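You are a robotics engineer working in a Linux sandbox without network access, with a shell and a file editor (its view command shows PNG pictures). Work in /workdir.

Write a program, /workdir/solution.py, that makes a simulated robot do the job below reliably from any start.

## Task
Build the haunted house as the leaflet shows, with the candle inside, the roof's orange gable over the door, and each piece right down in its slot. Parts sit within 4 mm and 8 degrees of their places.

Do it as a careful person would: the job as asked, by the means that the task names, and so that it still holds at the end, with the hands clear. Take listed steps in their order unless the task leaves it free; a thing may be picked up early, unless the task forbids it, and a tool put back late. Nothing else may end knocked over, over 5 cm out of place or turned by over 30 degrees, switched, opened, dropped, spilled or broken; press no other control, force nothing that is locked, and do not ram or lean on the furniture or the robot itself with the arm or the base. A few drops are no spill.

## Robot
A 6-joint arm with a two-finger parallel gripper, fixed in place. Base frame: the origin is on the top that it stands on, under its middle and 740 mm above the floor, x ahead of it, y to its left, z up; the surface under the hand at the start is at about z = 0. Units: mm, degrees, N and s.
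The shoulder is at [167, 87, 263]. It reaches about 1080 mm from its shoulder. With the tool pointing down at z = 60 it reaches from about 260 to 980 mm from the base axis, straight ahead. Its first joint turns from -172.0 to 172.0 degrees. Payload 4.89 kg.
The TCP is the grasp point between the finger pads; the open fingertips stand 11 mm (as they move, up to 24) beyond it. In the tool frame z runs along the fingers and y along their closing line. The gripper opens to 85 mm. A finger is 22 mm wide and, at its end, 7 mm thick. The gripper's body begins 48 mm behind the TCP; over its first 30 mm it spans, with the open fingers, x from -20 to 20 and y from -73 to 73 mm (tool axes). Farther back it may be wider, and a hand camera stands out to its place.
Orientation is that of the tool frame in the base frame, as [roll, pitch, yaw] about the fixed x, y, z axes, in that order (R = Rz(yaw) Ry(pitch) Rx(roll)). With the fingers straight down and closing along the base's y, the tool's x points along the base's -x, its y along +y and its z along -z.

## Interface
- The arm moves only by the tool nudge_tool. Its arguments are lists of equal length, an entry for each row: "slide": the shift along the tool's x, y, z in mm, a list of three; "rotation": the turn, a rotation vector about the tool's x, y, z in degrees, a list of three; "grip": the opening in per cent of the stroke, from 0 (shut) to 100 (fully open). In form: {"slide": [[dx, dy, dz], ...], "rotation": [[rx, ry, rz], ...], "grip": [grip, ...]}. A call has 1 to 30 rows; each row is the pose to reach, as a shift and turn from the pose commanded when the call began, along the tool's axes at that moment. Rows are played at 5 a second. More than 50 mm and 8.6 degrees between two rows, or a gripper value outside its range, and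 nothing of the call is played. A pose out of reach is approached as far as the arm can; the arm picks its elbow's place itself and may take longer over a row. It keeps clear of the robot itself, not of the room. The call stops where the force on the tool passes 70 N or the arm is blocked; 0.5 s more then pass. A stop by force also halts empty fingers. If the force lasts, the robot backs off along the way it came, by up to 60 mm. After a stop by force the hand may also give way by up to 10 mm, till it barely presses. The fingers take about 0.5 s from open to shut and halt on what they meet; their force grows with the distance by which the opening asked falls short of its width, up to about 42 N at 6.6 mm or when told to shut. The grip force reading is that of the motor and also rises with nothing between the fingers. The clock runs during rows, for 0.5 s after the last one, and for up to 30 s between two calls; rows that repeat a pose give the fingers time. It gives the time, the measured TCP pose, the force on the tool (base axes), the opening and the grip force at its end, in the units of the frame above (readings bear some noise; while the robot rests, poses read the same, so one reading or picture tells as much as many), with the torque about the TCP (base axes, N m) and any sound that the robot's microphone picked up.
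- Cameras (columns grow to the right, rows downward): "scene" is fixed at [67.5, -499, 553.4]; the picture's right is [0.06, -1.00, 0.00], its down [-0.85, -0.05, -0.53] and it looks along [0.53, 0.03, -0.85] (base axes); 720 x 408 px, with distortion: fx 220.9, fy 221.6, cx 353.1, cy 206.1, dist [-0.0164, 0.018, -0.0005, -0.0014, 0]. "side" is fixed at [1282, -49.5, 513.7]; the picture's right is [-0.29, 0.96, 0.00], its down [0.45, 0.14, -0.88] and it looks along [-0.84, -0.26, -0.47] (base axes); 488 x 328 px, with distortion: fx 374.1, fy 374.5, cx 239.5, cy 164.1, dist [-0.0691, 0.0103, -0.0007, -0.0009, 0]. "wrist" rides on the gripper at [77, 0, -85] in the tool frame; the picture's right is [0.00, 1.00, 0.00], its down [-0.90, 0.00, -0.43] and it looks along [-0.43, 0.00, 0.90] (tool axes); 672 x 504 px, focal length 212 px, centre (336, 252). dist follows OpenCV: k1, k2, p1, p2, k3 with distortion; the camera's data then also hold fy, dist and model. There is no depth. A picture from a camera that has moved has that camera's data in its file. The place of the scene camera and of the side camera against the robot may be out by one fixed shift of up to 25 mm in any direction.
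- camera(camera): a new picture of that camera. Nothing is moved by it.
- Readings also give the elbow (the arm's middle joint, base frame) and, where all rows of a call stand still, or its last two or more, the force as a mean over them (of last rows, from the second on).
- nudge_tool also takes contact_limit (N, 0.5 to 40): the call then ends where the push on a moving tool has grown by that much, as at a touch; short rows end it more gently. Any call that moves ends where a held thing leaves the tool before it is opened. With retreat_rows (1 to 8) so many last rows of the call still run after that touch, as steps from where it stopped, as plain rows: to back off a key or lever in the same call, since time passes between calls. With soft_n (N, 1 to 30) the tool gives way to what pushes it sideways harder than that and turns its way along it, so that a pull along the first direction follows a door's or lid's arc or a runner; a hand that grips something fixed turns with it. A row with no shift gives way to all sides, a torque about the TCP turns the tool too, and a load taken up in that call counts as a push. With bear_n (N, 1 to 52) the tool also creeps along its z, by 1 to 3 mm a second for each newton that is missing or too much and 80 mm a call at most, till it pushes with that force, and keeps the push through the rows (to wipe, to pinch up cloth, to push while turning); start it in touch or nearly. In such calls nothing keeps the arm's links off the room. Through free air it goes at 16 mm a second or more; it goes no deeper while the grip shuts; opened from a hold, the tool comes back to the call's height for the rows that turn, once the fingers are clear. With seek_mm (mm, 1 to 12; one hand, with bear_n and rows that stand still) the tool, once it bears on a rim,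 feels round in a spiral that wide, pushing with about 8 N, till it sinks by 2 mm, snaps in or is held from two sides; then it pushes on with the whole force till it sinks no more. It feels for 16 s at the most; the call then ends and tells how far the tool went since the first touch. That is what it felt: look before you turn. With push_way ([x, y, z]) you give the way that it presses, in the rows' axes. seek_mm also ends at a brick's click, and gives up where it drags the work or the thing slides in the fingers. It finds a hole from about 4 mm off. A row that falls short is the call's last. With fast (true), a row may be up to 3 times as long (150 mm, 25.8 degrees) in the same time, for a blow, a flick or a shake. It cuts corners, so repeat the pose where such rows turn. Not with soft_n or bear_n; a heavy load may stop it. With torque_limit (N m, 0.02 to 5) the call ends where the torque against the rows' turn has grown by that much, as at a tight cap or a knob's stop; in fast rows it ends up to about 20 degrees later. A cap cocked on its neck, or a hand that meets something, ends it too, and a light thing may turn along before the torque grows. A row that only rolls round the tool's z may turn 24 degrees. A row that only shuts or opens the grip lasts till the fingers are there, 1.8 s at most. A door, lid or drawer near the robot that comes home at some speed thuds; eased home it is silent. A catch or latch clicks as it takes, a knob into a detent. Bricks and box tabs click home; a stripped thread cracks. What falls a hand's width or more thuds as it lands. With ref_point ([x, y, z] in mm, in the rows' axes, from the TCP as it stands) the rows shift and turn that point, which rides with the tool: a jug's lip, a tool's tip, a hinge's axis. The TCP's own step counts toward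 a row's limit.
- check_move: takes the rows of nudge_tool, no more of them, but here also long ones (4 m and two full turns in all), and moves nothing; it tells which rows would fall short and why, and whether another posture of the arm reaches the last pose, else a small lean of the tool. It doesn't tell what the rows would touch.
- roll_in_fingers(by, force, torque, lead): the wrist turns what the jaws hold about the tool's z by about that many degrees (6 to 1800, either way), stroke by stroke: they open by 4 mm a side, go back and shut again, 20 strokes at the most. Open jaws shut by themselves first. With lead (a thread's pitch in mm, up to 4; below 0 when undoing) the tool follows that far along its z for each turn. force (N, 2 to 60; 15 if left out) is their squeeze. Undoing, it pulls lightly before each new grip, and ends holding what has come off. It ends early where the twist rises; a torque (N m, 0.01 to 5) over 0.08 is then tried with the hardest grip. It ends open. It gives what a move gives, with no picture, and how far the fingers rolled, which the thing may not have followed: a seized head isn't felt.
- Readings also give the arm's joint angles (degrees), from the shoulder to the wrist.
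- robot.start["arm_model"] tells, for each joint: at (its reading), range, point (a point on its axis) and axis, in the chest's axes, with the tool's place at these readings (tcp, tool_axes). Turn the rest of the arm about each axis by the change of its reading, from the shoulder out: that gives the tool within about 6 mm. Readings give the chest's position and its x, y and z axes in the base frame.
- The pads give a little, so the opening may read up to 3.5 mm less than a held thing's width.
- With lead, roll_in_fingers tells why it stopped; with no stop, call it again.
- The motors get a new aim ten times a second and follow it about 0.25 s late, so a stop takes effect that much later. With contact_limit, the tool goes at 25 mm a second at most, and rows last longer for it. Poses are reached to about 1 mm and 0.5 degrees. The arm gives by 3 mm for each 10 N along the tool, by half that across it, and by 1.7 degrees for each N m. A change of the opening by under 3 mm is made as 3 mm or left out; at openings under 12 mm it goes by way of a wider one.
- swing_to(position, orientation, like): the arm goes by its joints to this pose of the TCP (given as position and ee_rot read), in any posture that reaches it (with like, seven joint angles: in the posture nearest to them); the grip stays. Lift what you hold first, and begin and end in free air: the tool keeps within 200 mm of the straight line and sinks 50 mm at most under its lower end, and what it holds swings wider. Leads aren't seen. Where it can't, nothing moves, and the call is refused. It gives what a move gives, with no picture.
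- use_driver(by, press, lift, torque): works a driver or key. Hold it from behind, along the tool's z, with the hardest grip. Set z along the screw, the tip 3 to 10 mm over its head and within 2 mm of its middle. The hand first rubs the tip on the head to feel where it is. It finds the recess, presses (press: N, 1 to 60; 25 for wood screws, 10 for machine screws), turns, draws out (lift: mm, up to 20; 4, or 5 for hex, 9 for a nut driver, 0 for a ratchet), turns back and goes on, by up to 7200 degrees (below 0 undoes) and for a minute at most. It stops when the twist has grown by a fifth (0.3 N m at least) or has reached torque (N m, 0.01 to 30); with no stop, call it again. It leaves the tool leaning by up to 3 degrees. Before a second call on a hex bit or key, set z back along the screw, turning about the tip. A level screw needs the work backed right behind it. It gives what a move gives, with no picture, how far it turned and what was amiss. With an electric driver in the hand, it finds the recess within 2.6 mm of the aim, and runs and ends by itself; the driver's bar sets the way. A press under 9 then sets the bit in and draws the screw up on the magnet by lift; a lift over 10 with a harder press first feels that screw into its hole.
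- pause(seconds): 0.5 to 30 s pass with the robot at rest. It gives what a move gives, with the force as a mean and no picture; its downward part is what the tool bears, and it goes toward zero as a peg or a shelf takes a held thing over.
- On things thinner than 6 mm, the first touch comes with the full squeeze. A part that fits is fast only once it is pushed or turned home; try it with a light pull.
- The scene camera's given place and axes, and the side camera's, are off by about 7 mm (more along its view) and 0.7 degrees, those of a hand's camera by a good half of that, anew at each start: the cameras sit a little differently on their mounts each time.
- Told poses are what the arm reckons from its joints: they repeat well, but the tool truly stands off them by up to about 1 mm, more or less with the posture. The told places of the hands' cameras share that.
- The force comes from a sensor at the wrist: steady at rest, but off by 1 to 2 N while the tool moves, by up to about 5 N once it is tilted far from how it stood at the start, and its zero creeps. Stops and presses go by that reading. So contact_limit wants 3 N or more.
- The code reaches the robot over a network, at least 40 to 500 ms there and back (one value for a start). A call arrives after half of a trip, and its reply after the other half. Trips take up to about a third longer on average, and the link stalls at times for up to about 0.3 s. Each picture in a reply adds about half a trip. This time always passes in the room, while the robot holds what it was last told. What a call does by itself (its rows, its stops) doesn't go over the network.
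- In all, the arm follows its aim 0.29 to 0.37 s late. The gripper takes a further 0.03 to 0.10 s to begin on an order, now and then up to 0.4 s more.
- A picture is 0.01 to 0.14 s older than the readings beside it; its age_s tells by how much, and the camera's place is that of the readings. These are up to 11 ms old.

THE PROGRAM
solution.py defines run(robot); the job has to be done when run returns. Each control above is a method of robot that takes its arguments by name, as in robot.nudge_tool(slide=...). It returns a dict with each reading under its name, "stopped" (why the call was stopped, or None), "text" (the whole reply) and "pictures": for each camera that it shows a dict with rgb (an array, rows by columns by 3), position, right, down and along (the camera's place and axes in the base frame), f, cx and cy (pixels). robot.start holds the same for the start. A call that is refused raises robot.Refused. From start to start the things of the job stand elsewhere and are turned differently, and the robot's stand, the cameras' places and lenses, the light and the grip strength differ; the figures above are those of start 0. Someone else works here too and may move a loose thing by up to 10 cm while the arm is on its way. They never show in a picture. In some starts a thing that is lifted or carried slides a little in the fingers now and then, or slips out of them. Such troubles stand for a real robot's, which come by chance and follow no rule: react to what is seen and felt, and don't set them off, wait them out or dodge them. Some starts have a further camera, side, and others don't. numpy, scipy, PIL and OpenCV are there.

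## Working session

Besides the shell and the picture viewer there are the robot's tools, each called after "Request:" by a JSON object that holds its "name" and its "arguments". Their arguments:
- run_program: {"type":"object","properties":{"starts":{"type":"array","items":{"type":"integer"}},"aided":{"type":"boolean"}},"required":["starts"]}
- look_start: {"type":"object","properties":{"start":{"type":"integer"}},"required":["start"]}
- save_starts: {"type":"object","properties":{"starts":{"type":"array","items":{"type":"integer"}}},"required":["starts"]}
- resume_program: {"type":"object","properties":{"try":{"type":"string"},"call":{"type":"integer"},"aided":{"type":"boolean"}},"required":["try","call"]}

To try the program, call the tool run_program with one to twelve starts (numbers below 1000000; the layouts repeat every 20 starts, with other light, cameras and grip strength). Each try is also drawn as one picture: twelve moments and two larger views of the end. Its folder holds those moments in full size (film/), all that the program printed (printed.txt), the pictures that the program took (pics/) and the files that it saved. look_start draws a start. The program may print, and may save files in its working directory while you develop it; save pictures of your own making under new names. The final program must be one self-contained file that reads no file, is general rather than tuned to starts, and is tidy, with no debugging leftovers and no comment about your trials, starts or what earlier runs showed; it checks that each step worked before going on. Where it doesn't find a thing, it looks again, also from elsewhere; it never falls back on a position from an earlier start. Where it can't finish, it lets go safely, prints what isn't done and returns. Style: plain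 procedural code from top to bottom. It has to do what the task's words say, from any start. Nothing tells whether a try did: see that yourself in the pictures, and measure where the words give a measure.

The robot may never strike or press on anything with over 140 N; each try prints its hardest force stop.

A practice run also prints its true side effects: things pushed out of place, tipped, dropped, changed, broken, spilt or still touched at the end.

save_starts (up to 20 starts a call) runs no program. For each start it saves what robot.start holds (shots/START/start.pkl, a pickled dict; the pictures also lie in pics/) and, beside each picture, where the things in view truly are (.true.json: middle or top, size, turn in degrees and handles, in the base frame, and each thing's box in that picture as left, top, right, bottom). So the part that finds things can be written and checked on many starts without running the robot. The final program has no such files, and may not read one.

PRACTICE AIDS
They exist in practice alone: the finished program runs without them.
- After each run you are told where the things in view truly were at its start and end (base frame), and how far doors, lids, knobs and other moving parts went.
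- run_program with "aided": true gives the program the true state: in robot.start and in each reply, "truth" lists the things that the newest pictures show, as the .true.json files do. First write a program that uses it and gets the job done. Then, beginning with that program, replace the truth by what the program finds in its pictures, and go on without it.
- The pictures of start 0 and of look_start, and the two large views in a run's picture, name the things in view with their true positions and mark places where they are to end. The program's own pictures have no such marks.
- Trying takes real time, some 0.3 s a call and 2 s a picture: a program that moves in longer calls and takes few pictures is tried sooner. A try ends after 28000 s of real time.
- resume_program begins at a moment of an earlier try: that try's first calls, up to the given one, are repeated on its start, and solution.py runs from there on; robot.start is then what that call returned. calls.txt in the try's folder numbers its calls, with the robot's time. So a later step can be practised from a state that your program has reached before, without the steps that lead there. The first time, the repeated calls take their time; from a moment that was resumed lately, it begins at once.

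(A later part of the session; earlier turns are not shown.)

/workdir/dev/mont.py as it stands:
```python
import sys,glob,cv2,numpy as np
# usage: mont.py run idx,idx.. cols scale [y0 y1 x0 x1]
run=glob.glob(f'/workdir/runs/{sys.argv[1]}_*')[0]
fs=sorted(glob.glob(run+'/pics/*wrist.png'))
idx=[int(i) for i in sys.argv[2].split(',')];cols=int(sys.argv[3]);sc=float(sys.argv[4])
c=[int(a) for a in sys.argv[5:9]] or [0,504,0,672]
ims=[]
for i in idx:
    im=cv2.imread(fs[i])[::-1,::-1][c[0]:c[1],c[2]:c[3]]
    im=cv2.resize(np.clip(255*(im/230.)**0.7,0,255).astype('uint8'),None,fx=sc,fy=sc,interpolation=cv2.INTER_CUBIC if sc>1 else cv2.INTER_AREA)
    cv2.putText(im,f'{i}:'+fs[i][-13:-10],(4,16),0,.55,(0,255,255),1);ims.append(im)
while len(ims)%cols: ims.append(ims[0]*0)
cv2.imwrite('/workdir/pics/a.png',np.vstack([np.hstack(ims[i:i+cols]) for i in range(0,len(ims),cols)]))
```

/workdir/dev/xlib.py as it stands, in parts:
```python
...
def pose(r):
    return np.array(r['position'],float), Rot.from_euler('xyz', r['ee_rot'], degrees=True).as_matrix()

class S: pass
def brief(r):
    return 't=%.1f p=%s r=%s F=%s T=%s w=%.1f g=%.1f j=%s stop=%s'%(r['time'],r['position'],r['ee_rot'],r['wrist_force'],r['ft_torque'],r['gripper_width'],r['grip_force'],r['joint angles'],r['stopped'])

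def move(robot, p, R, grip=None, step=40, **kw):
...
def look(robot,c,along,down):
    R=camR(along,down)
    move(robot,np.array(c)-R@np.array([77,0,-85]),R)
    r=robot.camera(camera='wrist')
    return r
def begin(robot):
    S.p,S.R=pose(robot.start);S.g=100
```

View /workdir/pics/a.png

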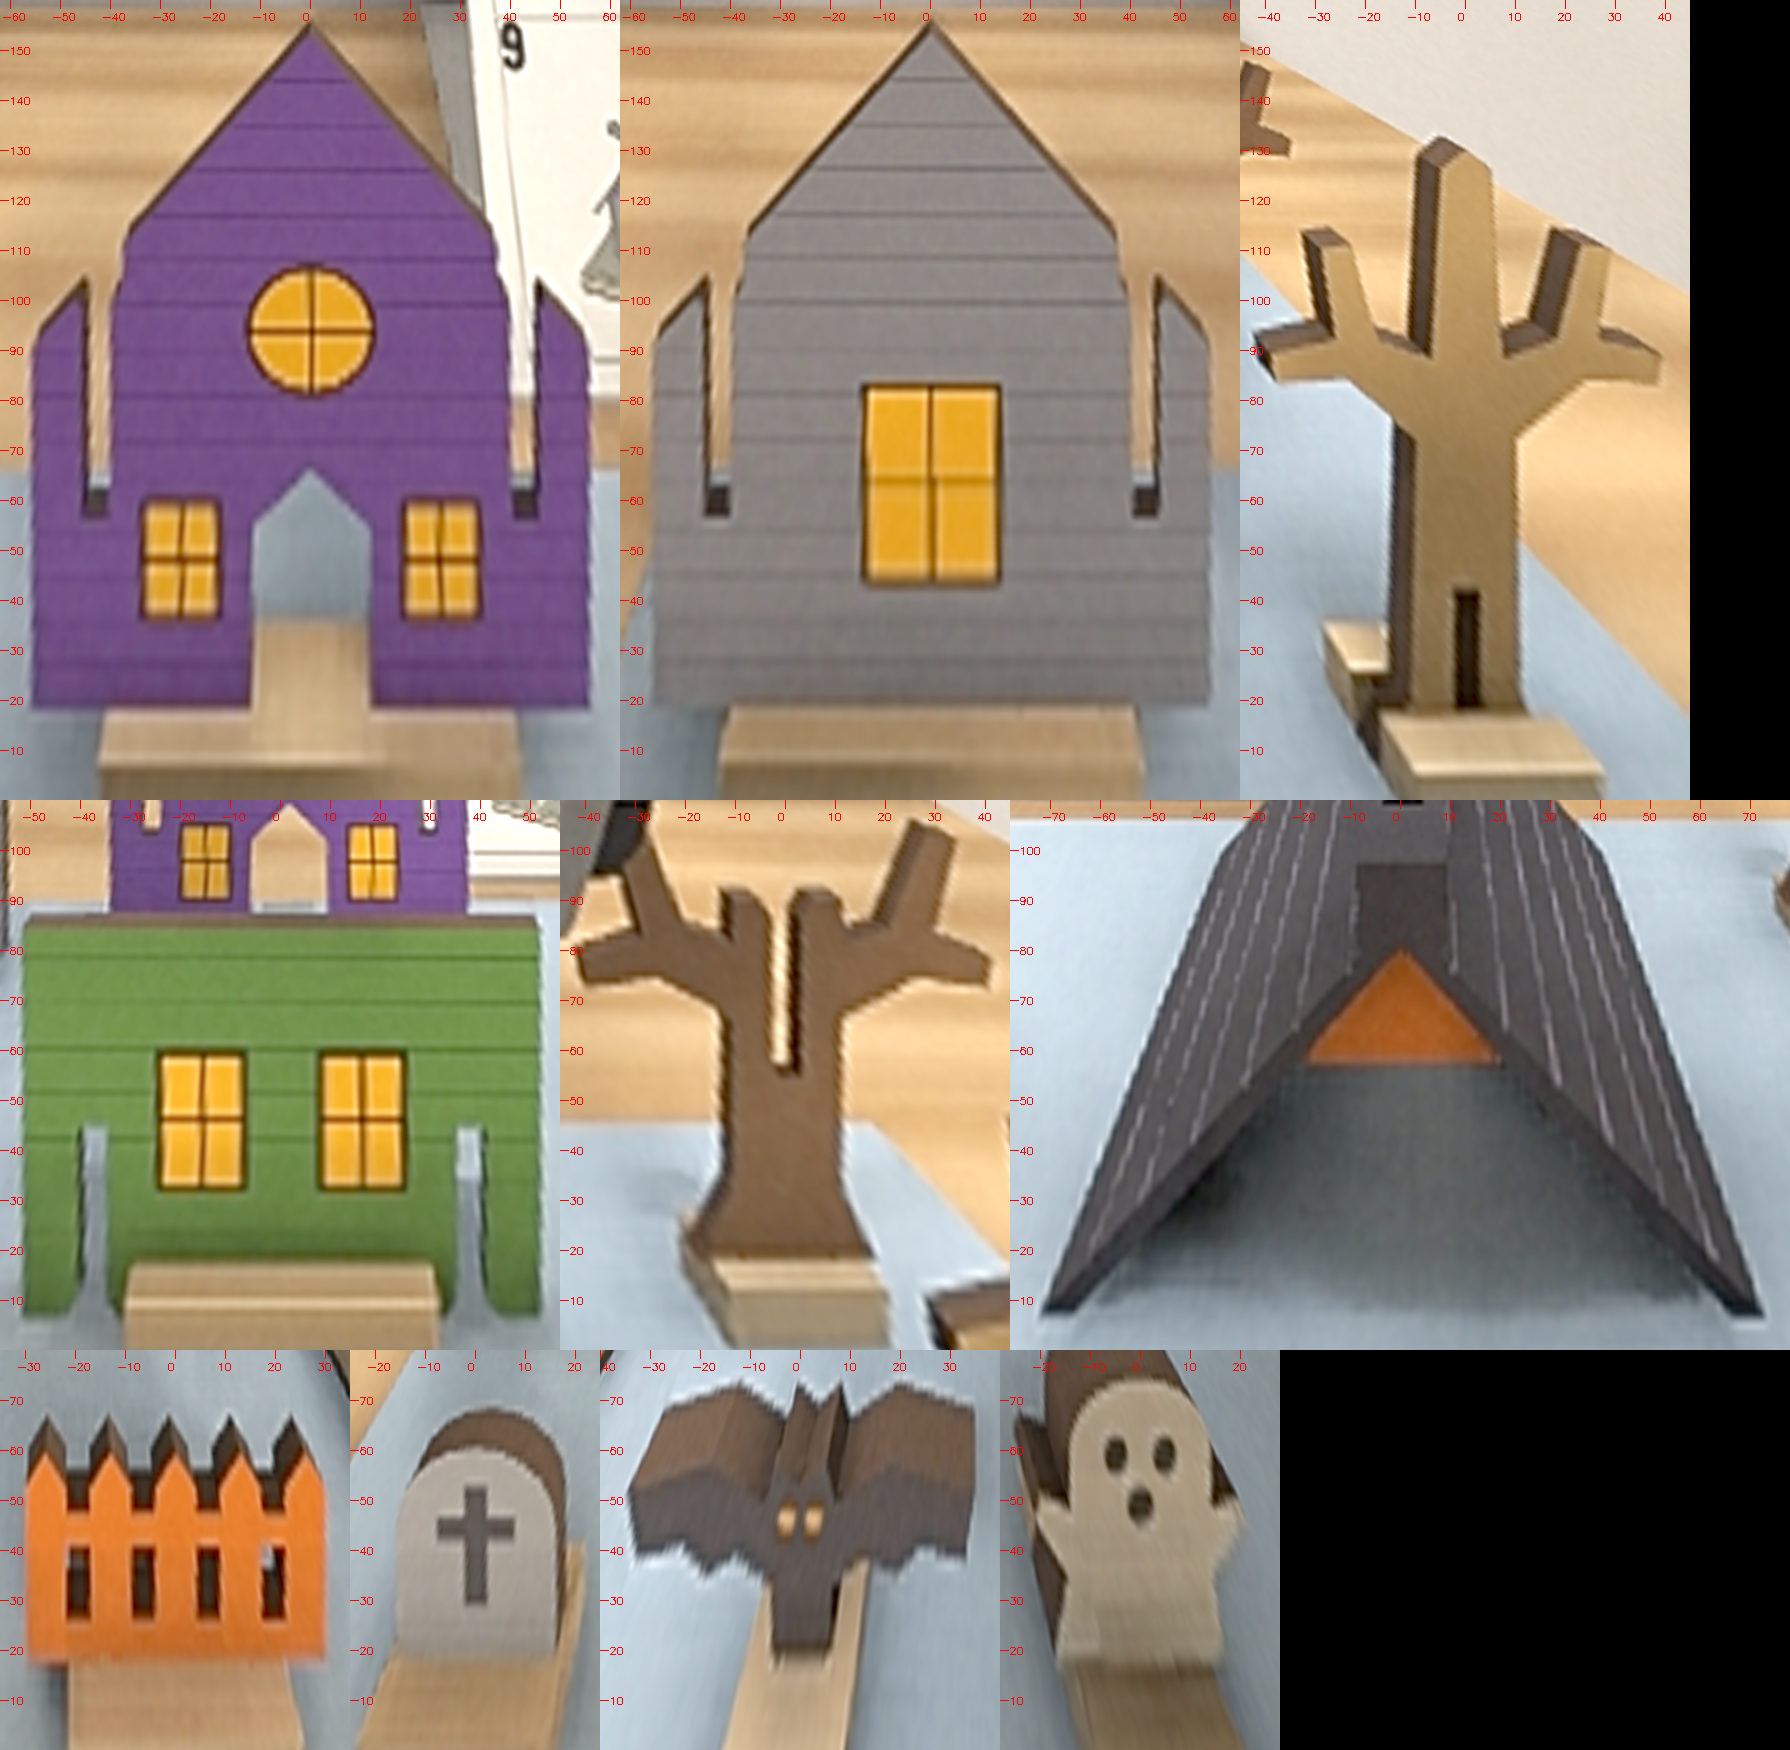

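```bash
cd /workdir; cat dev/xlib.py > solution.py; cat >> solution.py <<'E'
def K(x,y,z): return np.array([490-x,-254-y,z],float)
def nud(robot,d,g,n=2,**kw):
    r=robot.nudge_tool(slide=[list(d)]*n,rotation=[[0,0,0]]*n,grip=[g]*n,**kw);print('  ',d,brief(r));return r
def fine(robot,p,R,g,n=3):
    for i in range(n):
        q,Q=pose(S.r)
        d=Q.T@(p-q);rv=Rot.from_matrix(Q.T@R).as_rotvec(degrees=True)
        S.r=robot.nudge_tool(slide=[list(d)]*2,rotation=[list(rv)]*2,grip=[g]*2);print('   fine',d.round(2),brief(S.r))
def run(robot):
    begin(robot)
    R=np.diag([-1.,1,-1])
    move(robot,K(-215,135,220),R,30)
    robot.camera(camera='wrist')
    S.r=move(robot,K(-215,135,140),R,30)
    fine(robot,K(-215,135,140),R,30)
    robot.camera(camera='wrist')
    nud(robot,[0,0,0],0,4)
    robot.camera(camera='wrist')
    S.g=0
    move(robot,K(-215,135,160),R,0,step=5)
    move(robot,K(-215,135,240),R,0)
    robot.camera(camera='wrist');robot.camera(camera='side');robot.camera(camera='scene')
    move(robot,K(-40,-13,240),R,0)
    S.r=move(robot,K(-40,-13,162),R,0)
    fine(robot,K(-40,-13,162),R,0)
    robot.camera(camera='wrist')
    for i in range(10):
        r=nud(robot,[0,0,2],0)
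        if r['wrist_force'][2]>10: break
    r=nud(robot,[0,0,0],0,3,bear_n=12,seek_mm=4);print(r['text'])
    robot.camera(camera='wrist')
    nud(robot,[0,0,0],30,4)
    nud(robot,[0,0,-50],30,3)
    robot.camera(camera='wrist')
E
```

```text
(no output)
```

Request:
{"name": "run_program", "arguments": {"starts": [1], "aided": true}}

```text
start 1: the program ran to its end; ended at 62 s after 35 calls; force stops 0; side effects: none; picture: runs/006_start1/film.png
truly, at the start (base frame, mm): house plinth middle [490.0, -254.0, 15.0], turned -180.0 degrees; door wall middle [705.0, -389.0, 80.0], turned 180.0 degrees; window wall middle [850.0, -389.0, 80.0], turned -180.0 degrees; side wall middle [705.0, -304.0, 45.0], turned 180.0 degrees; side wall middle [850.0, -304.0, 45.0], turned 180.0 degrees; flameless candle middle [563.0, -127.0, 32.0], turned 112.0 degrees; house roof middle [255.0, -359.0, 52.0], turned 180.0 degrees; chimney middle [746.0, -176.0, 29.0], turned -136.0 degrees; wooden bat middle [285.0, -214.0, 33.0], turned 180.0 degrees; tree trunk middle [115.0, -384.0, 55.0], turned 180.0 degrees; tree crown middle [115.0, -294.0, 68.0], turned -180.0 degrees; picket fence middle [680.0, -224.0, 33.0], turned 180.0 degrees; picket fence middle [775.0, -224.0, 33.0], turned 180.0 degrees; gravestone middle [865.0, -224.0, 33.0], turned 180.0 degrees; wooden ghost middle [190.0, -214.0, 40.0], turned 180.0 degrees; house board middle [490.0, -274.0, 9.0], turned 180.0 degrees
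truly, at the end (base frame, mm): house plinth middle [489.0, -253.0, 15.0], turned 180.0 degrees; door wall middle [529.0, -240.0, 86.0], turned 180.0 degrees; window wall middle [850.0, -389.0, 80.0], turned -180.0 degrees; side wall middle [705.0, -304.0, 45.0], turned -180.0 degrees; side wall middle [850.0, -304.0, 45.0], turned -180.0 degrees; flameless candle middle [563.0, -127.0, 32.0], turned 112.0 degrees; house roof middle [255.0, -359.0, 52.0], turned -180.0 degrees; chimney middle [746.0, -176.0, 29.0], turned -136.0 degrees; wooden bat middle [285.0, -214.0, 33.0], turned -180.0 degrees; tree trunk middle [115.0, -384.0, 55.0], turned -180.0 degrees; tree crown middle [115.0, -294.0, 68.0], turned -180.0 degrees; picket fence middle [680.0, -224.0, 33.0], turned -180.0 degrees; picket fence middle [775.0, -224.0, 33.0], turned -180.0 degrees; gravestone middle [865.0, -224.0, 33.0], turned -180.0 degrees; wooden ghost middle [190.0, -214.0, 40.0], turned -180.0 degrees; house board middle [490.0, -274.0, 9.0], turned -180.0 degrees
.4 p=[529.7, -240.6, 155.1] r=[-179.9, 0.1, -180.0] F=[-0.6, -0.1, 0.1] T=[-0.02, 0.0, 0.0] w=4.9 g=25.8 j=[-41.8, 17.4, 0.0, 116.4, 134.0, 90.0, -41.9] stop=None
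   [0, 0, 2] t=31.7 p=[529.6, -240.4, 153.1] r=[-179.9, 0.2, -180.0] F=[-0.6, 0.1, -0.1] T=[-0.04, -0.07, 0.02] w=4.9 g=25.9 j=[-41.9, 17.6, 0.0, 116.6, 134.4, 90.0, -41.9] stop=None
   [0, 0, 2] t=33.0 p=[529.8, -240.8, 151.0] r=[-179.9, 0.2, -180.0] F=[-0.5, 0.1, -0.2] T=[-0.04, -0.09, 0.01] w=4.9 g=25.7 j=[-41.9, 17.8, 0.0, 116.7, 134.7, 89.9, -41.9] stop=None
   [0, 0, 2] t=34.4 p=[529.8, -240.7, 148.6] r=[-179.9, 0.2, -180.0] F=[-0.4, 0.0, 0.0] T=[-0.03, -0.05, 0.01] w=4.9 g=26.3 j=[-41.9, 18.0, 0.0, 116.8, 135.1, 89.9, -41.9] stop=None
   [0, 0, 2] t=35.7 p=[529.6, -240.7, 147.6] r=[-179.9, 0.2, -180.0] F=[-0.2, -0.2, 0.0] T=[0.0, -0.04, 0.01] w=4.9 g=25.9 j=[-41.9, 18.2, 0.0, 116.9, 135.2, 89.9, -41.9] stop=None
   [0, 0, 2] t=37.0 p=[529.9, -240.7, 146.4] r=[-179.9, 0.1, -179.9] F=[0.0, 0.0, 2.7] T=[0.03, 0.02, 0.01] w=4.9 g=25.5 j=[-41.8, 18.4, 0.0, 116.9, 135.4, 90.0, -41.9] stop=None
   [0, 0, 2] t=38.4 p=[530.2, -240.8, 146.3] r=[-179.9, 0.1, -180.0] F=[-0.8, 0.2, 7.9] T=[0.09, 0.12, 0.01] w=4.9 g=25.4 j=[-41.8, 18.4, 0.0, 116.8, 135.3, 90.0, -41.9] stop=None
   [0, 0, 2] t=39.7 p=[530.2, -241.1, 146.3] r=[-180.0, 0.1, -180.0] F=[-2.2, 0.6, 13.2] T=[0.15, 0.13, 0.01] w=4.9 g=25.3 j=[-41.9, 18.5, 0.0, 116.8, 135.3, 90.0, -41.9] stop=None
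   [0, 0, 0] t=56.9 p=[529.4, -238.2, 145.6] r=[-179.5, -0.2, 179.4] F=[-5.8, -1.6, 7.9] T=[-0.22, 0.16, 0.01] w=4.9 g=25.5 j=[-41.4, 18.3, 0.0, 117.1, 135.6, 90.5, -40.9] stop=None
time: 56.9
position: [529.4, -238.2, 145.6]
ee_rot: [-179.5, -0.2, 179.4]
wrist_force: [-5.8, -1.6, 7.9]
mean force: [-0.36, 0.48, 7.79]
ft_torque: [-0.22, 0.16, 0.01]
gripper_width: 4.9
grip_force: 25.5
joint angles: [-41.4, 18.3, 0.0, 117.1, 135.6, 90.5, -40.9]
elbow: [165.2, -82.9, 665.9]
joints allow a turn about the tool's z of: [210.0, -130.0]
the tool went since the first touch: [-0.7, 3.0, -0.6]
chest position: [0.1, -0.2, 263.1]
chest axes: [[1.0, 0.0, 0.0002], [0.0, 1.0, -0.0001], [-0.0002, 0.0001, 1.0]]
   [0, 0, 0] t=59.7 p=[529.5, -238.3, 145.7] r=[-179.4, -0.2, 179.5] F=[-0.3, 0.0, -0.3] T=[-0.02, -0.06, 0.01] w=25.9 g=0.1 j=[-41.4, 18.3, 0.0, 117.1, 135.7, 90.6, -40.8] stop=None
   [0, 0, -50] t=61.3 p=[530.7, -236.6, 192.2] r=[179.9, -0.1, 179.5] F=[-0.2, -0.2, -0.9] T=[0.03, -0.07, 0.0] w=25.9 g=0.1 j=[-41.4, 13.8, 0.0, 114.2, 127.9, 90.0, -40.9] stop=None
```

```bash
cd /workdir; cut -c1-165 runs/006_start1/printed.txt | head -17; python3 dev/mont.py 006 2,3,4,5,6,7 3 1
```

```text
[ 705. -389.  220.] t=3.0 p=[704.9, -388.9, 219.0] r=[-179.9, 0.0, -180.0] F=[-0.3, 0.3, 0.0] T=[-0.04, -0.05, 0.01] w=25.7 g=0.0 j=[-41.3, 39.6, 0.0, 69.7, 109.4, 9
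[ 705. -389.  140.] t=5.2 p=[705.0, -389.0, 139.7] r=[-179.9, 0.0, -180.0] F=[0.1, 0.3, 0.2] T=[-0.05, 0.0, 0.02] w=25.7 g=0.1 j=[-41.3, 44.1, 0.0, 74.3, 118.5, 90.1
   fine [-0.  -0.  -0.3] t=6.6 p=[705.0, -389.0, 139.8] r=[-179.9, 0.0, -180.0] F=[0.0, 0.1, 0.2] T=[-0.03, -0.01, 0.02] w=25.7 g=0.1 j=[-41.3, 44.1, 0.0, 74.3, 118.
   fine [-0.  -0.  -0.2] t=7.9 p=[705.0, -389.0, 139.8] r=[-179.9, 0.0, -180.0] F=[0.0, 0.2, 0.1] T=[-0.05, -0.01, 0.03] w=25.7 g=0.0 j=[-41.3, 44.1, 0.0, 74.3, 118.
   fine [-0.  -0.  -0.2] t=9.2 p=[705.0, -389.0, 139.7] r=[179.7, -0.2, 180.0] F=[-0.1, 0.0, 0.3] T=[-0.02, -0.02, 0.0] w=25.7 g=0.1 j=[-41.4, 44.3, 0.0, 73.8, 117.7
   [0, 0, 0] t=11.6 p=[705.0, -389.1, 139.8] r=[179.8, -0.2, 180.0] F=[-0.3, -0.2, 0.1] T=[-0.1, -0.04, -0.02] w=4.9 g=26.5 j=[-41.3, 44.3, 0.0, 73.8, 117.8, 90.0, -
[ 705. -389.  160.] t=14.2 p=[704.9, -388.8, 159.9] r=[179.7, -0.2, 180.0] F=[-0.2, -0.3, -0.8] T=[0.03, -0.04, -0.03] w=4.9 g=25.7 j=[-41.4, 43.0, 0.0, 72.9, 115.5,
[ 705. -389.  240.] t=15.9 p=[705.3, -389.1, 240.0] r=[179.7, -0.2, 180.0] F=[-0.4, 0.3, -1.1] T=[-0.04, -0.06, -0.01] w=4.9 g=25.7 j=[-41.4, 38.9, 0.0, 67.5, 106.0,
[ 530. -241.  240.] t=19.8 p=[530.2, -241.2, 241.1] r=[179.7, -0.1, -179.9] F=[0.2, -0.2, -0.4] T=[0.01, 0.0, 0.01] w=4.9 g=25.3 j=[-41.9, 10.0, 0.0, 110.3, 120.0, 8
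[ 530. -241.  162.] t=21.5 p=[530.2, -240.7, 163.4] r=[179.7, -0.1, 180.0] F=[-0.1, 0.1, -0.2] T=[-0.04, -0.02, 0.03] w=4.9 g=25.9 j=[-41.9, 16.7, 0.0, 115.6, 132.1,
   fine [ 0.2  -0.31  1.4 ] t=22.8 p=[529.9, -240.5, 162.2] r=[-179.9, 0.2, -180.0] F=[0.4, -0.1, -0.2] T=[0.01, 0.03, 0.02] w=4.9 g=25.2 j=[-41.8, 16.7, 0.0, 116.1,
   fine [-0.1 -0.5  0.2] t=24.3 p=[530.0, -242.3, 162.4] r=[179.7, -0.1, -180.0] F=[0.1, 0.4, -0.6] T=[-0.05, 0.01, -0.02] w=4.9 g=25.4 j=[-42.0, 16.9, 0.0, 115.6, 1
   fine [-0.    1.3   0.41] t=25.7 p=[529.9, -240.5, 160.9] r=[-179.9, 0.2, -179.9] F=[-0.2, 0.0, -0.4] T=[-0.02, -0.04, 0.01] w=4.9 g=25.6 j=[-41.8, 16.8, 0.0, 116.
   [0, 0, 2] t=27.5 p=[530.0, -240.6, 159.1] r=[-179.9, 0.2, -180.0] F=[-0.2, 0.1, -0.3] T=[-0.04, -0.06, 0.01] w=4.9 g=25.8 j=[-41.8, 17.0, 0.0, 116.2, 133.5, 89.9,
   [0, 0, 2] t=28.9 p=[530.0, -240.8, 157.1] r=[-179.9, 0.2, -180.0] F=[-0.3, 0.1, -0.1] T=[-0.01, -0.05, 0.03] w=4.9 g=25.7 j=[-41.8, 17.2, 0.0, 116.3, 133.8, 89.9,
   [0, 0, 2] t=30.4 p=[529.7, -240.6, 155.1] r=[-179.9, 0.1, -180.0] F=[-0.6, -0.1, 0.1] T=[-0.02, 0.0, 0.0] w=4.9 g=25.8 j=[-41.8, 17.4, 0.0, 116.4, 134.0, 90.0, -4
   [0, 0, 2] t=31.7 p=[529.6, -240.4, 153.1] r=[-179.9, 0.2, -180.0] F=[-0.6, 0.1, -0.1] T=[-0.04, -0.07, 0.02] w=4.9 g=25.9 j=[-41.9, 17.6, 0.0, 116.6, 134.4, 90.0,
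```

View /workdir/pics/a.png

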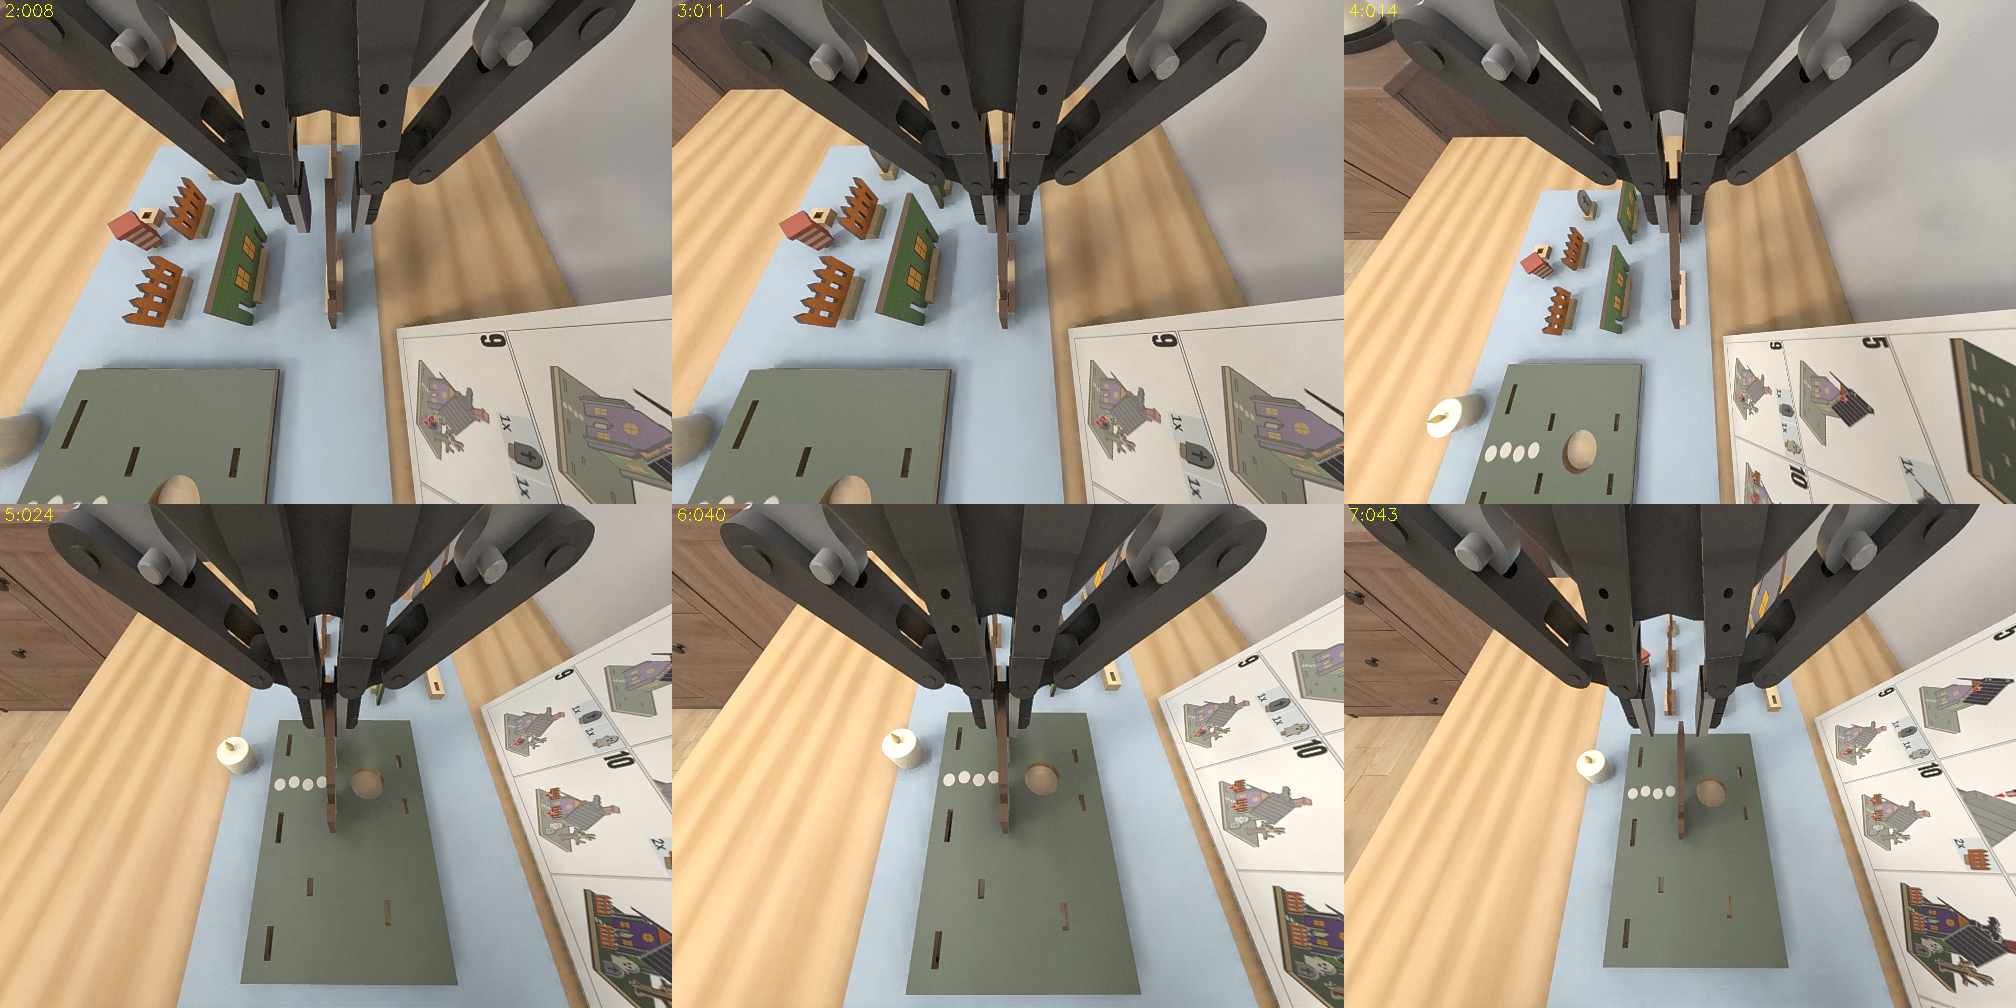

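```bash
cd /workdir; cat dev/xlib.py > solution.py; cat >> solution.py <<'E'
def K(x,y,z): return np.array([490-x,-254-y,z],float)
def run(robot):
    global print
    import builtins
    print=lambda *a:None
    begin(robot)
    R=np.diag([-1.,1,-1]);p=K(-40,-13,200)
    def go(tag,d,rv=(0,0,0),step=40):
        Q=Rot.from_rotvec(rv,degrees=True).as_matrix()@R
        r=move(robot,p+d,Q,30,step=step)
        q,M=pose(r)
        builtins.print(tag,d,rv,'err',(q-p-d).round(1),Rot.from_matrix(M@Q.T).as_rotvec(degrees=True).round(2),r['joint angles'])
    go('init',[0,0,0])
    for ax in range(3):
        for s in(1,-1):
            d=np.zeros(3);d[ax]=30*s;go('out',d);go('   back',np.zeros(3))
    for ax in range(3):
        for v in(.3,.6,.9,1.2,.9,.6,.3,0):
            d=np.zeros(3);d[ax]=v;go('small',d)
    for ax in range(3):
        for v in(.1,.2,.3,.4,.5,.4,.3,.2,.1,0):
            d=np.zeros(3);d[ax]=v;go('rot',np.zeros(3),d)
    for i in range(1,10): go('down',np.array([0,0,-3.*i]),step=1)
E
```

```text
(no output)
```

Request:
{"name": "run_program", "arguments": {"starts": [1], "aided": true}}

```text
start 1: the program ran to its end; ended at 122 s after 76 calls; force stops 0; side effects: none; picture: runs/007_start1/film.png
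truly, at the start (base frame, mm): house plinth middle [490.0, -254.0, 15.0], turned -180.0 degrees; door wall middle [705.0, -389.0, 80.0], turned 180.0 degrees; window wall middle [850.0, -389.0, 80.0], turned -180.0 degrees; side wall middle [705.0, -304.0, 45.0], turned 180.0 degrees; side wall middle [850.0, -304.0, 45.0], turned 180.0 degrees; flameless candle middle [563.0, -127.0, 32.0], turned 112.0 degrees; house roof middle [255.0, -359.0, 52.0], turned 180.0 degrees; chimney middle [746.0, -176.0, 29.0], turned -136.0 degrees; wooden bat middle [285.0, -214.0, 33.0], turned 180.0 degrees; tree trunk middle [115.0, -384.0, 55.0], turned 180.0 degrees; tree crown middle [115.0, -294.0, 68.0], turned -180.0 degrees; picket fence middle [680.0, -224.0, 33.0], turned 180.0 degrees; picket fence middle [775.0, -224.0, 33.0], turned 180.0 degrees; gravestone middle [865.0, -224.0, 33.0], turned 180.0 degrees; wooden ghost middle [190.0, -214.0, 40.0], turned 180.0 degrees; house board middle [490.0, -274.0, 9.0], turned 180.0 degrees
truly, at the end (base frame, mm): house plinth middle [490.0, -254.0, 15.0], turned -180.0 degrees; door wall middle [705.0, -389.0, 80.0], turned 180.0 degrees; window wall middle [850.0, -389.0, 80.0], turned -180.0 degrees; side wall middle [705.0, -304.0, 45.0], turned 180.0 degrees; side wall middle [850.0, -304.0, 45.0], turned 180.0 degrees; flameless candle middle [563.0, -127.0, 32.0], turned 112.0 degrees; house roof middle [255.0, -359.0, 52.0], turned 180.0 degrees; chimney middle [746.0, -176.0, 29.0], turned -136.0 degrees; wooden bat middle [285.0, -214.0, 33.0], turned 180.0 degrees; tree trunk middle [115.0, -384.0, 55.0], turned 180.0 degrees; tree crown middle [115.0, -294.0, 68.0], turned -180.0 degrees; picket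 fence middle [680.0, -224.0, 33.0], turned 180.0 degrees; picket fence middle [775.0, -224.0, 33.0], turned 180.0 degrees; gravestone middle [865.0, -224.0, 33.0], turned 180.0 degrees; wooden ghost middle [190.0, -214.0, 40.0], turned 180.0 degrees; house board middle [490.0, -274.0, 9.0], turned 180.0 degrees
13.4, 0.0, 113.2, 126.1, 90.4, -41.6]
rot [0. 0. 0.] [0.  0.2 0. ] err [0.  0.1 0. ] [ 0.3  0.  -0. ] [-41.9, 13.3, 0.0, 113.4, 126.3, 89.9, -41.9]
rot [0. 0. 0.] [0.  0.1 0. ] err [0.  0.2 0. ] [ 0.3  0.1 -0. ] [-41.9, 13.3, 0.0, 113.4, 126.3, 89.9, -41.9]
rot [0. 0. 0.] [0. 0. 0.] err [0.  0.2 0. ] [ 0.3  0.2 -0. ] [-41.9, 13.3, 0.0, 113.4, 126.3, 89.9, -41.9]
rot [0. 0. 0.] [0.  0.  0.1] err [-0.1  0.2  0. ] [ 0.3  0.2 -0.1] [-41.9, 13.3, 0.0, 113.4, 126.3, 89.9, -41.9]
rot [0. 0. 0.] [0.  0.  0.2] err [0.  0.2 0. ] [ 0.3  0.2 -0.2] [-41.9, 13.3, 0.0, 113.4, 126.3, 89.9, -41.9]
rot [0. 0. 0.] [0.  0.  0.3] err [0.1 0.1 0.1] [-0.1 -0.   0.1] [-41.8, 13.2, 0.0, 113.6, 126.9, 90.0, -42.2]
rot [0. 0. 0.] [0.  0.  0.4] err [0.  0.1 0.1] [-0.1 -0.   0. ] [-41.8, 13.2, 0.0, 113.6, 126.9, 90.0, -42.2]
rot [0. 0. 0.] [0.  0.  0.5] err [0.  0.1 0.1] [-0.1 -0.  -0.1] [-41.8, 13.2, 0.0, 113.6, 126.9, 90.0, -42.2]
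rot [0. 0. 0.] [0.  0.  0.4] err [0.  0.1 0.1] [-0.1 -0.   0. ] [-41.8, 13.2, 0.0, 113.6, 126.9, 90.0, -42.2]
rot [0. 0. 0.] [0.  0.  0.3] err [0.  0.1 0.1] [-0.1 -0.   0.1] [-41.8, 13.2, 0.0, 113.6, 126.9, 90.0, -42.2]
rot [0. 0. 0.] [0.  0.  0.2] err [0.  0.1 0.1] [-0.1 -0.   0.2] [-41.8, 13.2, 0.0, 113.6, 126.9, 90.0, -42.2]
rot [0. 0. 0.] [0.  0.  0.1] err [0.  0.1 0.1] [-0.1 -0.   0.3] [-41.8, 13.2, 0.0, 113.6, 126.9, 90.0, -42.2]
rot [0. 0. 0.] [0. 0. 0.] err [0.1 0.1 0. ] [-0.1  0.  -0.1] [-41.8, 13.2, 0.0, 113.6, 126.9, 90.0, -41.7]
down [ 0.  0. -3.] (0, 0, 0) err [ 0.4  0.  -0.1] [-0.1  0.  -0.1] [-41.8, 13.5, 0.0, 113.8, 127.3, 90.0, -41.7]
down [ 0.  0. -6.] (0, 0, 0) err [ 0.3  0.  -0.3] [-0.1  0.  -0.1] [-41.8, 13.7, 0.0, 114.0, 127.8, 90.0, -41.7]
down [ 0.  0. -9.] (0, 0, 0) err [ 0.1  0.  -0.5] [-0.1  0.  -0.1] [-41.8, 14.0, 0.0, 114.2, 128.3, 90.0, -41.7]
down [  0.   0. -12.] (0, 0, 0) err [ 0.1  0.  -0.5] [-0.1  0.  -0.1] [-41.8, 14.3, 0.0, 114.4, 128.8, 90.0, -41.7]
down [  0.   0. -15.] (0, 0, 0) err [ 0.3  0.1 -0.6] [-0.1  0.  -0.1] [-41.8, 14.6, 0.0, 114.6, 129.3, 90.0, -41.7]
down [  0.   0. -18.] (0, 0, 0) err [ 0.3  0.  -0.5] [-0.1  0.  -0.1] [-41.8, 14.9, 0.0, 114.8, 129.7, 90.0, -41.7]
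down [  0.   0. -21.] (0, 0, 0) err [ 0.2 -0.2 -0.4] [-0.1  0.  -0.1] [-41.8, 15.2, 0.0, 115.0, 130.2, 90.0, -41.7]
down [  0.   0. -24.] (0, 0, 0) err [ 0.3 -0.1 -0.2] [-0.1  0.  -0.1] [-41.8, 15.5, 0.0, 115.1, 130.6, 90.0, -41.7]
down [  0.   0. -27.] (0, 0, 0) err [ 0.5 -0.1 -0.3] [-0.1  0.  -0.1] [-41.8, 15.8, 0.0, 115.3, 131.1, 90.0, -41.7]
```

```bash
cd /workdir; cut -c1-140 runs/007_start1/printed.txt | tr -s ' ' | head -50
```

```text
init [0, 0, 0] (0, 0, 0) err [-0.2 0.5 -0.4] [-0.1 -0.1 -0. ] [-41.8, 13.1, 0.0, 113.8, 127.1, 90.0, -41.8]
out [30. 0. 0.] (0, 0, 0) err [-0.5 0.3 -0.1] [-0.1 -0.1 -0. ] [-39.7, 16.4, 0.0, 109.4, 125.9, 90.1, -39.7]
 back [0. 0. 0.] (0, 0, 0) err [0.3 0.2 0.2] [-0.2 -0.1 -0. ] [-41.8, 13.2, 0.0, 113.7, 127.0, 90.0, -41.8]
out [-30. 0. 0.] (0, 0, 0) err [-0.1 0.1 -0.7] [-0.1 -0.1 -0. ] [-44.2, 9.9, 0.0, 117.9, 128.0, 90.0, -44.2]
 back [0. 0. 0.] (0, 0, 0) err [-0.1 0.2 -0.5] [-0.1 -0.1 -0. ] [-41.8, 13.2, 0.0, 113.8, 127.1, 90.1, -41.8]
out [ 0. 30. 0.] (0, 0, 0) err [ 0.5 0.2 -0.2] [-0.1 -0.1 -0. ] [-39.2, 11.6, 0.0, 115.8, 127.5, 90.1, -39.2]
 back [0. 0. 0.] (0, 0, 0) err [ 0.2 0.5 -0.1] [-0.1 -0.1 -0. ] [-41.8, 13.2, 0.0, 113.7, 127.0, 90.0, -41.8]
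out [ 0. -30. 0.] (0, 0, 0) err [0.1 0.2 0.1] [-0.1 -0.1 -0. ] [-44.2, 14.9, 0.0, 111.4, 126.4, 90.0, -44.2]
 back [0. 0. 0.] (0, 0, 0) err [0.3 0.1 0.1] [-0.2 -0.1 -0. ] [-41.8, 13.1, 0.0, 113.7, 127.0, 90.1, -41.8]
out [ 0. 0. 30.] (0, 0, 0) err [-0.2 0.3 -0.5] [-0.1 -0.1 -0. ] [-41.8, 10.7, 0.0, 111.6, 122.4, 90.1, -41.8]
 back [0. 0. 0.] (0, 0, 0) err [ 0.2 -0.3 -0.1] [-0.1 -0.1 -0. ] [-41.8, 13.2, 0.0, 113.7, 127.0, 90.1, -41.8]
out [ 0. 0. -30.] (0, 0, 0) err [-0.2 0.3 -0.3] [-0.1 -0.1 -0. ] [-41.8, 16.0, 0.0, 115.6, 131.7, 90.1, -41.8]
 back [0. 0. 0.] (0, 0, 0) err [-0.1 0.6 -0.1] [-0.1 -0.1 -0. ] [-41.8, 13.1, 0.0, 113.7, 127.0, 90.1, -41.8]
small [0.3 0. 0. ] (0, 0, 0) err [-0.4 0.6 -0.1] [-0.1 -0.1 -0. ] [-41.8, 13.1, 0.0, 113.8, 127.0, 90.1, -41.8]
small [0.6 0. 0. ] (0, 0, 0) err [0.5 0.1 0. ] [-0.1 -0.1 -0. ] [-41.7, 13.3, 0.0, 113.6, 127.0, 90.1, -41.8]
small [0.9 0. 0. ] (0, 0, 0) err [0.2 0.1 0. ] [-0.1 -0.1 -0. ] [-41.7, 13.3, 0.0, 113.6, 127.0, 90.1, -41.8]
small [1.2 0. 0. ] (0, 0, 0) err [-0.1 0.1 0. ] [-0.1 -0.1 -0. ] [-41.7, 13.3, 0.0, 113.6, 127.0, 90.1, -41.8]
small [0.9 0. 0. ] (0, 0, 0) err [0.2 0.1 0. ] [-0.1 -0.1 -0. ] [-41.7, 13.3, 0.0, 113.6, 127.0, 90.1, -41.8]
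small [0.6 0. 0. ] (0, 0, 0) err [0.5 0.1 0. ] [-0.1 -0.1 -0. ] [-41.7, 13.3, 0.0, 113.6, 127.0, 90.1, -41.8]
small [0.3 0. 0. ] (0, 0, 0) err [0.8 0.1 0. ] [-0.1 -0.1 -0. ] [-41.7, 13.3, 0.0, 113.6, 127.0, 90.1, -41.8]
small [0. 0. 0.] (0, 0, 0) err [0.1 0.2 0. ] [-0.1 -0.1 -0. ] [-41.8, 13.1, 0.0, 113.7, 127.0, 90.1, -41.8]
small [0. 0.3 0. ] (0, 0, 0) err [ 0. -0.1 0. ] [-0.1 -0.1 -0. ] [-41.8, 13.1, 0.0, 113.7, 127.0, 90.1, -41.8]
small [0. 0.6 0. ] (0, 0, 0) err [ 0. -0.4 0. ] [-0.1 -0.1 -0. ] [-41.8, 13.1, 0.0, 113.7, 127.0, 90.1, -41.8]
small [0. 0.9 0. ] (0, 0, 0) err [ 0.2 0.6 -0.1] [-0.1 -0.1 -0. ] [-41.7, 13.1, 0.0, 113.8, 127.0, 90.1, -41.7]
small [0. 1.2 0. ] (0, 0, 0) err [ 0.2 0.3 -0.2] [-0.1 -0.1 -0. ] [-41.7, 13.1, 0.0, 113.8, 127.0, 90.1, -41.7]
small [0. 0.9 0. ] (0, 0, 0) err [ 0.2 0.6 -0.2] [-0.1 -0.1 -0. ] [-41.7, 13.1, 0.0, 113.8, 127.0, 90.1, -41.7]
small [0. 0.6 0. ] (0, 0, 0) err [ 0.2 0.9 -0.2] [-0.1 -0.1 -0. ] [-41.7, 13.1, 0.0, 113.8, 127.0, 90.1, -41.7]
small [0. 0.3 0. ] (0, 0, 0) err [ 0. -0.1 -0.3] [-0.1 -0.1 -0. ] [-41.8, 13.1, 0.0, 113.7, 127.0, 90.1, -41.8]
small [0. 0. 0.] (0, 0, 0) err [ 0. 0.2 -0.2] [-0.1 -0.1 -0. ] [-41.8, 13.1, 0.0, 113.7, 127.0, 90.1, -41.8]
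small [0. 0. 0.3] (0, 0, 0) err [ 0. 0.2 -0.6] [-0.1 -0.1 -0. ] [-41.8, 13.1, 0.0, 113.7, 127.0, 90.1, -41.8]
small [0. 0. 0.6] (0, 0, 0) err [ 0. 0.2 -0.9] [-0.1 -0.1 -0. ] [-41.8, 13.1, 0.0, 113.7, 127.0, 90.1, -41.8]
small [0. 0. 0.9] (0, 0, 0) err [-0.1 0.5 0. ] [-0.1 -0.1 -0. ] [-41.8, 13.1, 0.0, 113.7, 126.9, 90.1, -41.8]
small [0. 0. 1.2] (0, 0, 0) err [-0.1 0.5 -0.3] [-0.1 -0.1 -0. ] [-41.8, 13.1, 0.0, 113.7, 126.9, 90.1, -41.8]
small [0. 0. 0.9] (0, 0, 0) err [-0.1 0.5 0. ] [-0.1 -0.1 -0. ] [-41.8, 13.1, 0.0, 113.7, 126.9, 90.1, -41.8]
small [0. 0. 0.6] (0, 0, 0) err [-0.1 0.5 0.3] [-0.1 -0.1 -0. ] [-41.8, 13.1, 0.0, 113.7, 126.9, 90.1, -41.8]
small [0. 0. 0.3] (0, 0, 0) err [-0.1 0.2 -0.2] [-0.1 -0.1 -0. ] [-41.8, 13.1, 0.0, 113.7, 127.0, 90.1, -41.8]
small [0. 0. 0.] (0, 0, 0) err [-0.1 0.2 0.1] [-0.1 -0.1 -0. ] [-41.8, 13.1, 0.0, 113.7, 127.0, 90.1, -41.8]
rot [0. 0. 0.] [0.1 0. 0. ] err [-0.1 0.2 0.1] [-0.2 -0.1 -0. ] [-41.8, 13.1, 0.0, 113.7, 127.0, 90.1, -41.8]
rot [0. 0. 0.] [0.2 0. 0. ] err [-0.1 0.2 0. ] [ 0.1 0.2 -0. ] [-41.9, 13.3, 0.0, 113.4, 126.3, 89.9, -41.9]
rot [0. 0. 0.] [0.3 0. 0. ] err [0. 0.2 0.1] [ 0. 0.2 -0. ] [-41.9, 13.3, 0.0, 113.4, 126.3, 89.9, -41.9]
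rot [0. 0. 0.] [0.4 0. 0. ] err [0. 0.2 0.1] [-0.1 0.2 0. ] [-41.9, 13.3, 0.0, 113.4, 126.3, 89.9, -41.9]
rot [0. 0. 0.] [0.5 0. 0. ] err [0. 0.2 0.1] [-0.2 0.2 0. ] [-41.9, 13.3, 0.0, 113.4, 126.3, 89.9, -41.9]
rot [0. 0. 0.] [0.4 0. 0. ] err [0. 0.2 0.1] [-0.1 0.2 0. ] [-41.9, 13.3, 0.0, 113.4, 126.3, 89.9, -41.9]
rot [0. 0. 0.] [0.3 0. 0. ] err [0. 0.2 0.1] [ 0. 0.2 -0. ] [-41.9, 13.3, 0.0, 113.4, 126.3, 89.9, -41.9]
rot [0. 0. 0.] [0.2 0. 0. ] err [0. 0.2 0.1] [ 0.1 0.2 -0. ] [-41.9, 13.3, 0.0, 113.4, 126.3, 89.9, -41.9]
rot [0. 0. 0.] [0.1 0. 0. ] err [0. 0.2 0.1] [ 0.2 0.2 -0. ] [-41.9, 13.3, 0.0, 113.4, 126.3, 89.9, -41.9]
rot [0. 0. 0.] [0. 0. 0.] err [0. 0.2 0.1] [ 0.3 0.2 -0. ] [-41.9, 13.3, 0.0, 113.4, 126.3, 89.9, -41.9]
rot [0. 0. 0.] [0. 0.1 0. ] err [0. 0.2 0.1] [ 0.3 0.1 -0. ] [-41.9, 13.3, 0.0, 113.4, 126.3, 89.9, -41.9]
rot [0. 0. 0.] [0. 0.2 0. ] err [0. 0.2 0.1] [ 0.3 0. -0. ] [-41.9, 13.3, 0.0, 113.4, 126.3, 89.9, -41.9]
rot [0. 0. 0.] [0. 0.3 0. ] err [0. 0.2 0.1] [ 0.3 -0.1 -0. ] [-41.9, 13.3, 0.0, 113.4, 126.3, 89.9, -41.9]
```

```bash
cd /workdir; cat dev/xlib.py > solution.py; cat >> solution.py <<'E'
def K(x,y,z): return np.array([440-x,-304-y,z],float)
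def D(x,y,z): return np.array([-x,-y,z],float)
def run(robot):
    global print
    print=lambda *a:None
    begin(robot)
    def top(x,y,z,tilt=0,yaw=0):
        t=np.radians(tilt);a=np.radians(yaw);h=np.array([-np.sin(a),np.cos(a),0])
        al=D(*(h*np.sin(t)+[0,0,-np.cos(t)]));do=D(*(h*np.cos(t)+[0,0,np.sin(t)]))
        look(robot,K(x,y,z),al,do)
    move(robot,S.p+[0,0,40],S.R)
    top(200,105,400,25,90)
    top(0,0,330,25,90)
    top(0,0,230,25,45)
    top(0,-30,230,25,0)
    top(0,0,230,25,-45)
    top(0,-30,200,50,0)
    for yaw in (-60,-15,30,75,120,165):
        a=np.radians(yaw);top(-288+50*np.sin(a),-156-50*np.cos(a),170,25,yaw)
    top(-196+90,-137,170,45,90)
    top(0,-137,330,25,90)
    top(235,105,330,25,90)
    top(235,200,260,25,150)
    top(235,105,330,25,90)
E
```

```text
(no output)
```

Request:
{"name": "run_program", "arguments": {"starts": [4], "aided": true}}

```text
start 4: the program ran to its end; ended at 50 s after 35 calls; force stops 0; side effects: none; picture: runs/008_start4/film.png
truly, at the start (base frame, mm): house plinth middle [440.0, -304.0, 15.0], turned 180.0 degrees; door wall middle [655.0, -439.0, 80.0], turned 180.0 degrees; window wall middle [800.0, -439.0, 80.0], turned 180.0 degrees; side wall middle [655.0, -354.0, 45.0], turned 180.0 degrees; side wall middle [800.0, -354.0, 45.0], turned 180.0 degrees; flameless candle middle [636.0, -167.0, 32.0], turned -161.0 degrees; house roof middle [205.0, -409.0, 52.0], turned 180.0 degrees; chimney middle [728.0, -148.0, 12.0], turned 106.0 degrees; wooden bat middle [235.0, -264.0, 33.0], turned 180.0 degrees; tree trunk middle [65.0, -434.0, 55.0], turned 180.0 degrees; tree crown middle [65.0, -344.0, 68.0], turned -180.0 degrees; picket fence middle [630.0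, -274.0, 33.0], turned 180.0 degrees; picket fence middle [725.0, -274.0, 33.0], turned 180.0 degrees; gravestone middle [815.0, -274.0, 33.0], turned 180.0 degrees; wooden ghost middle [140.0, -264.0, 40.0], turned 180.0 degrees; haunted house leaflet middle [440.0, -594.0, 133.0], turned -180.0 degrees
truly, at the end (base frame, mm): house plinth middle [440.0, -304.0, 15.0], turned 180.0 degrees; door wall middle [655.0, -439.0, 80.0], turned 180.0 degrees; window wall middle [800.0, -439.0, 80.0], turned 180.0 degrees; side wall middle [655.0, -354.0, 45.0], turned 180.0 degrees; side wall middle [800.0, -354.0, 45.0], turned 180.0 degrees; flameless candle middle [636.0, -167.0, 32.0], turned -161.0 degrees; house roof middle [205.0, -409.0, 52.0], turned 180.0 degrees; chimney middle [728.0, -148.0, 12.0], turned 106.0 degrees; wooden bat middle [235.0, -264.0, 33.0], turned 180.0 degrees; tree trunk middle [65.0, -434.0, 55.0], turned 180.0 degrees; tree crown middle [65.0, -344.0, 68.0], turned -180.0 degrees; picket fence middle [630.0, -274.0, 33.0], turned 180.0 degrees; picket fence middle [725.0, -274.0, 33.0], turned 180.0 degrees; gravestone middle [815.0, -274.0, 33.0], turned 180.0 degrees; wooden ghost middle [140.0, -264.0, 40.0], turned 180.0 degrees; haunted house leaflet middle [440.0, -594.0, 133.0], turned -180.0 degrees
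```

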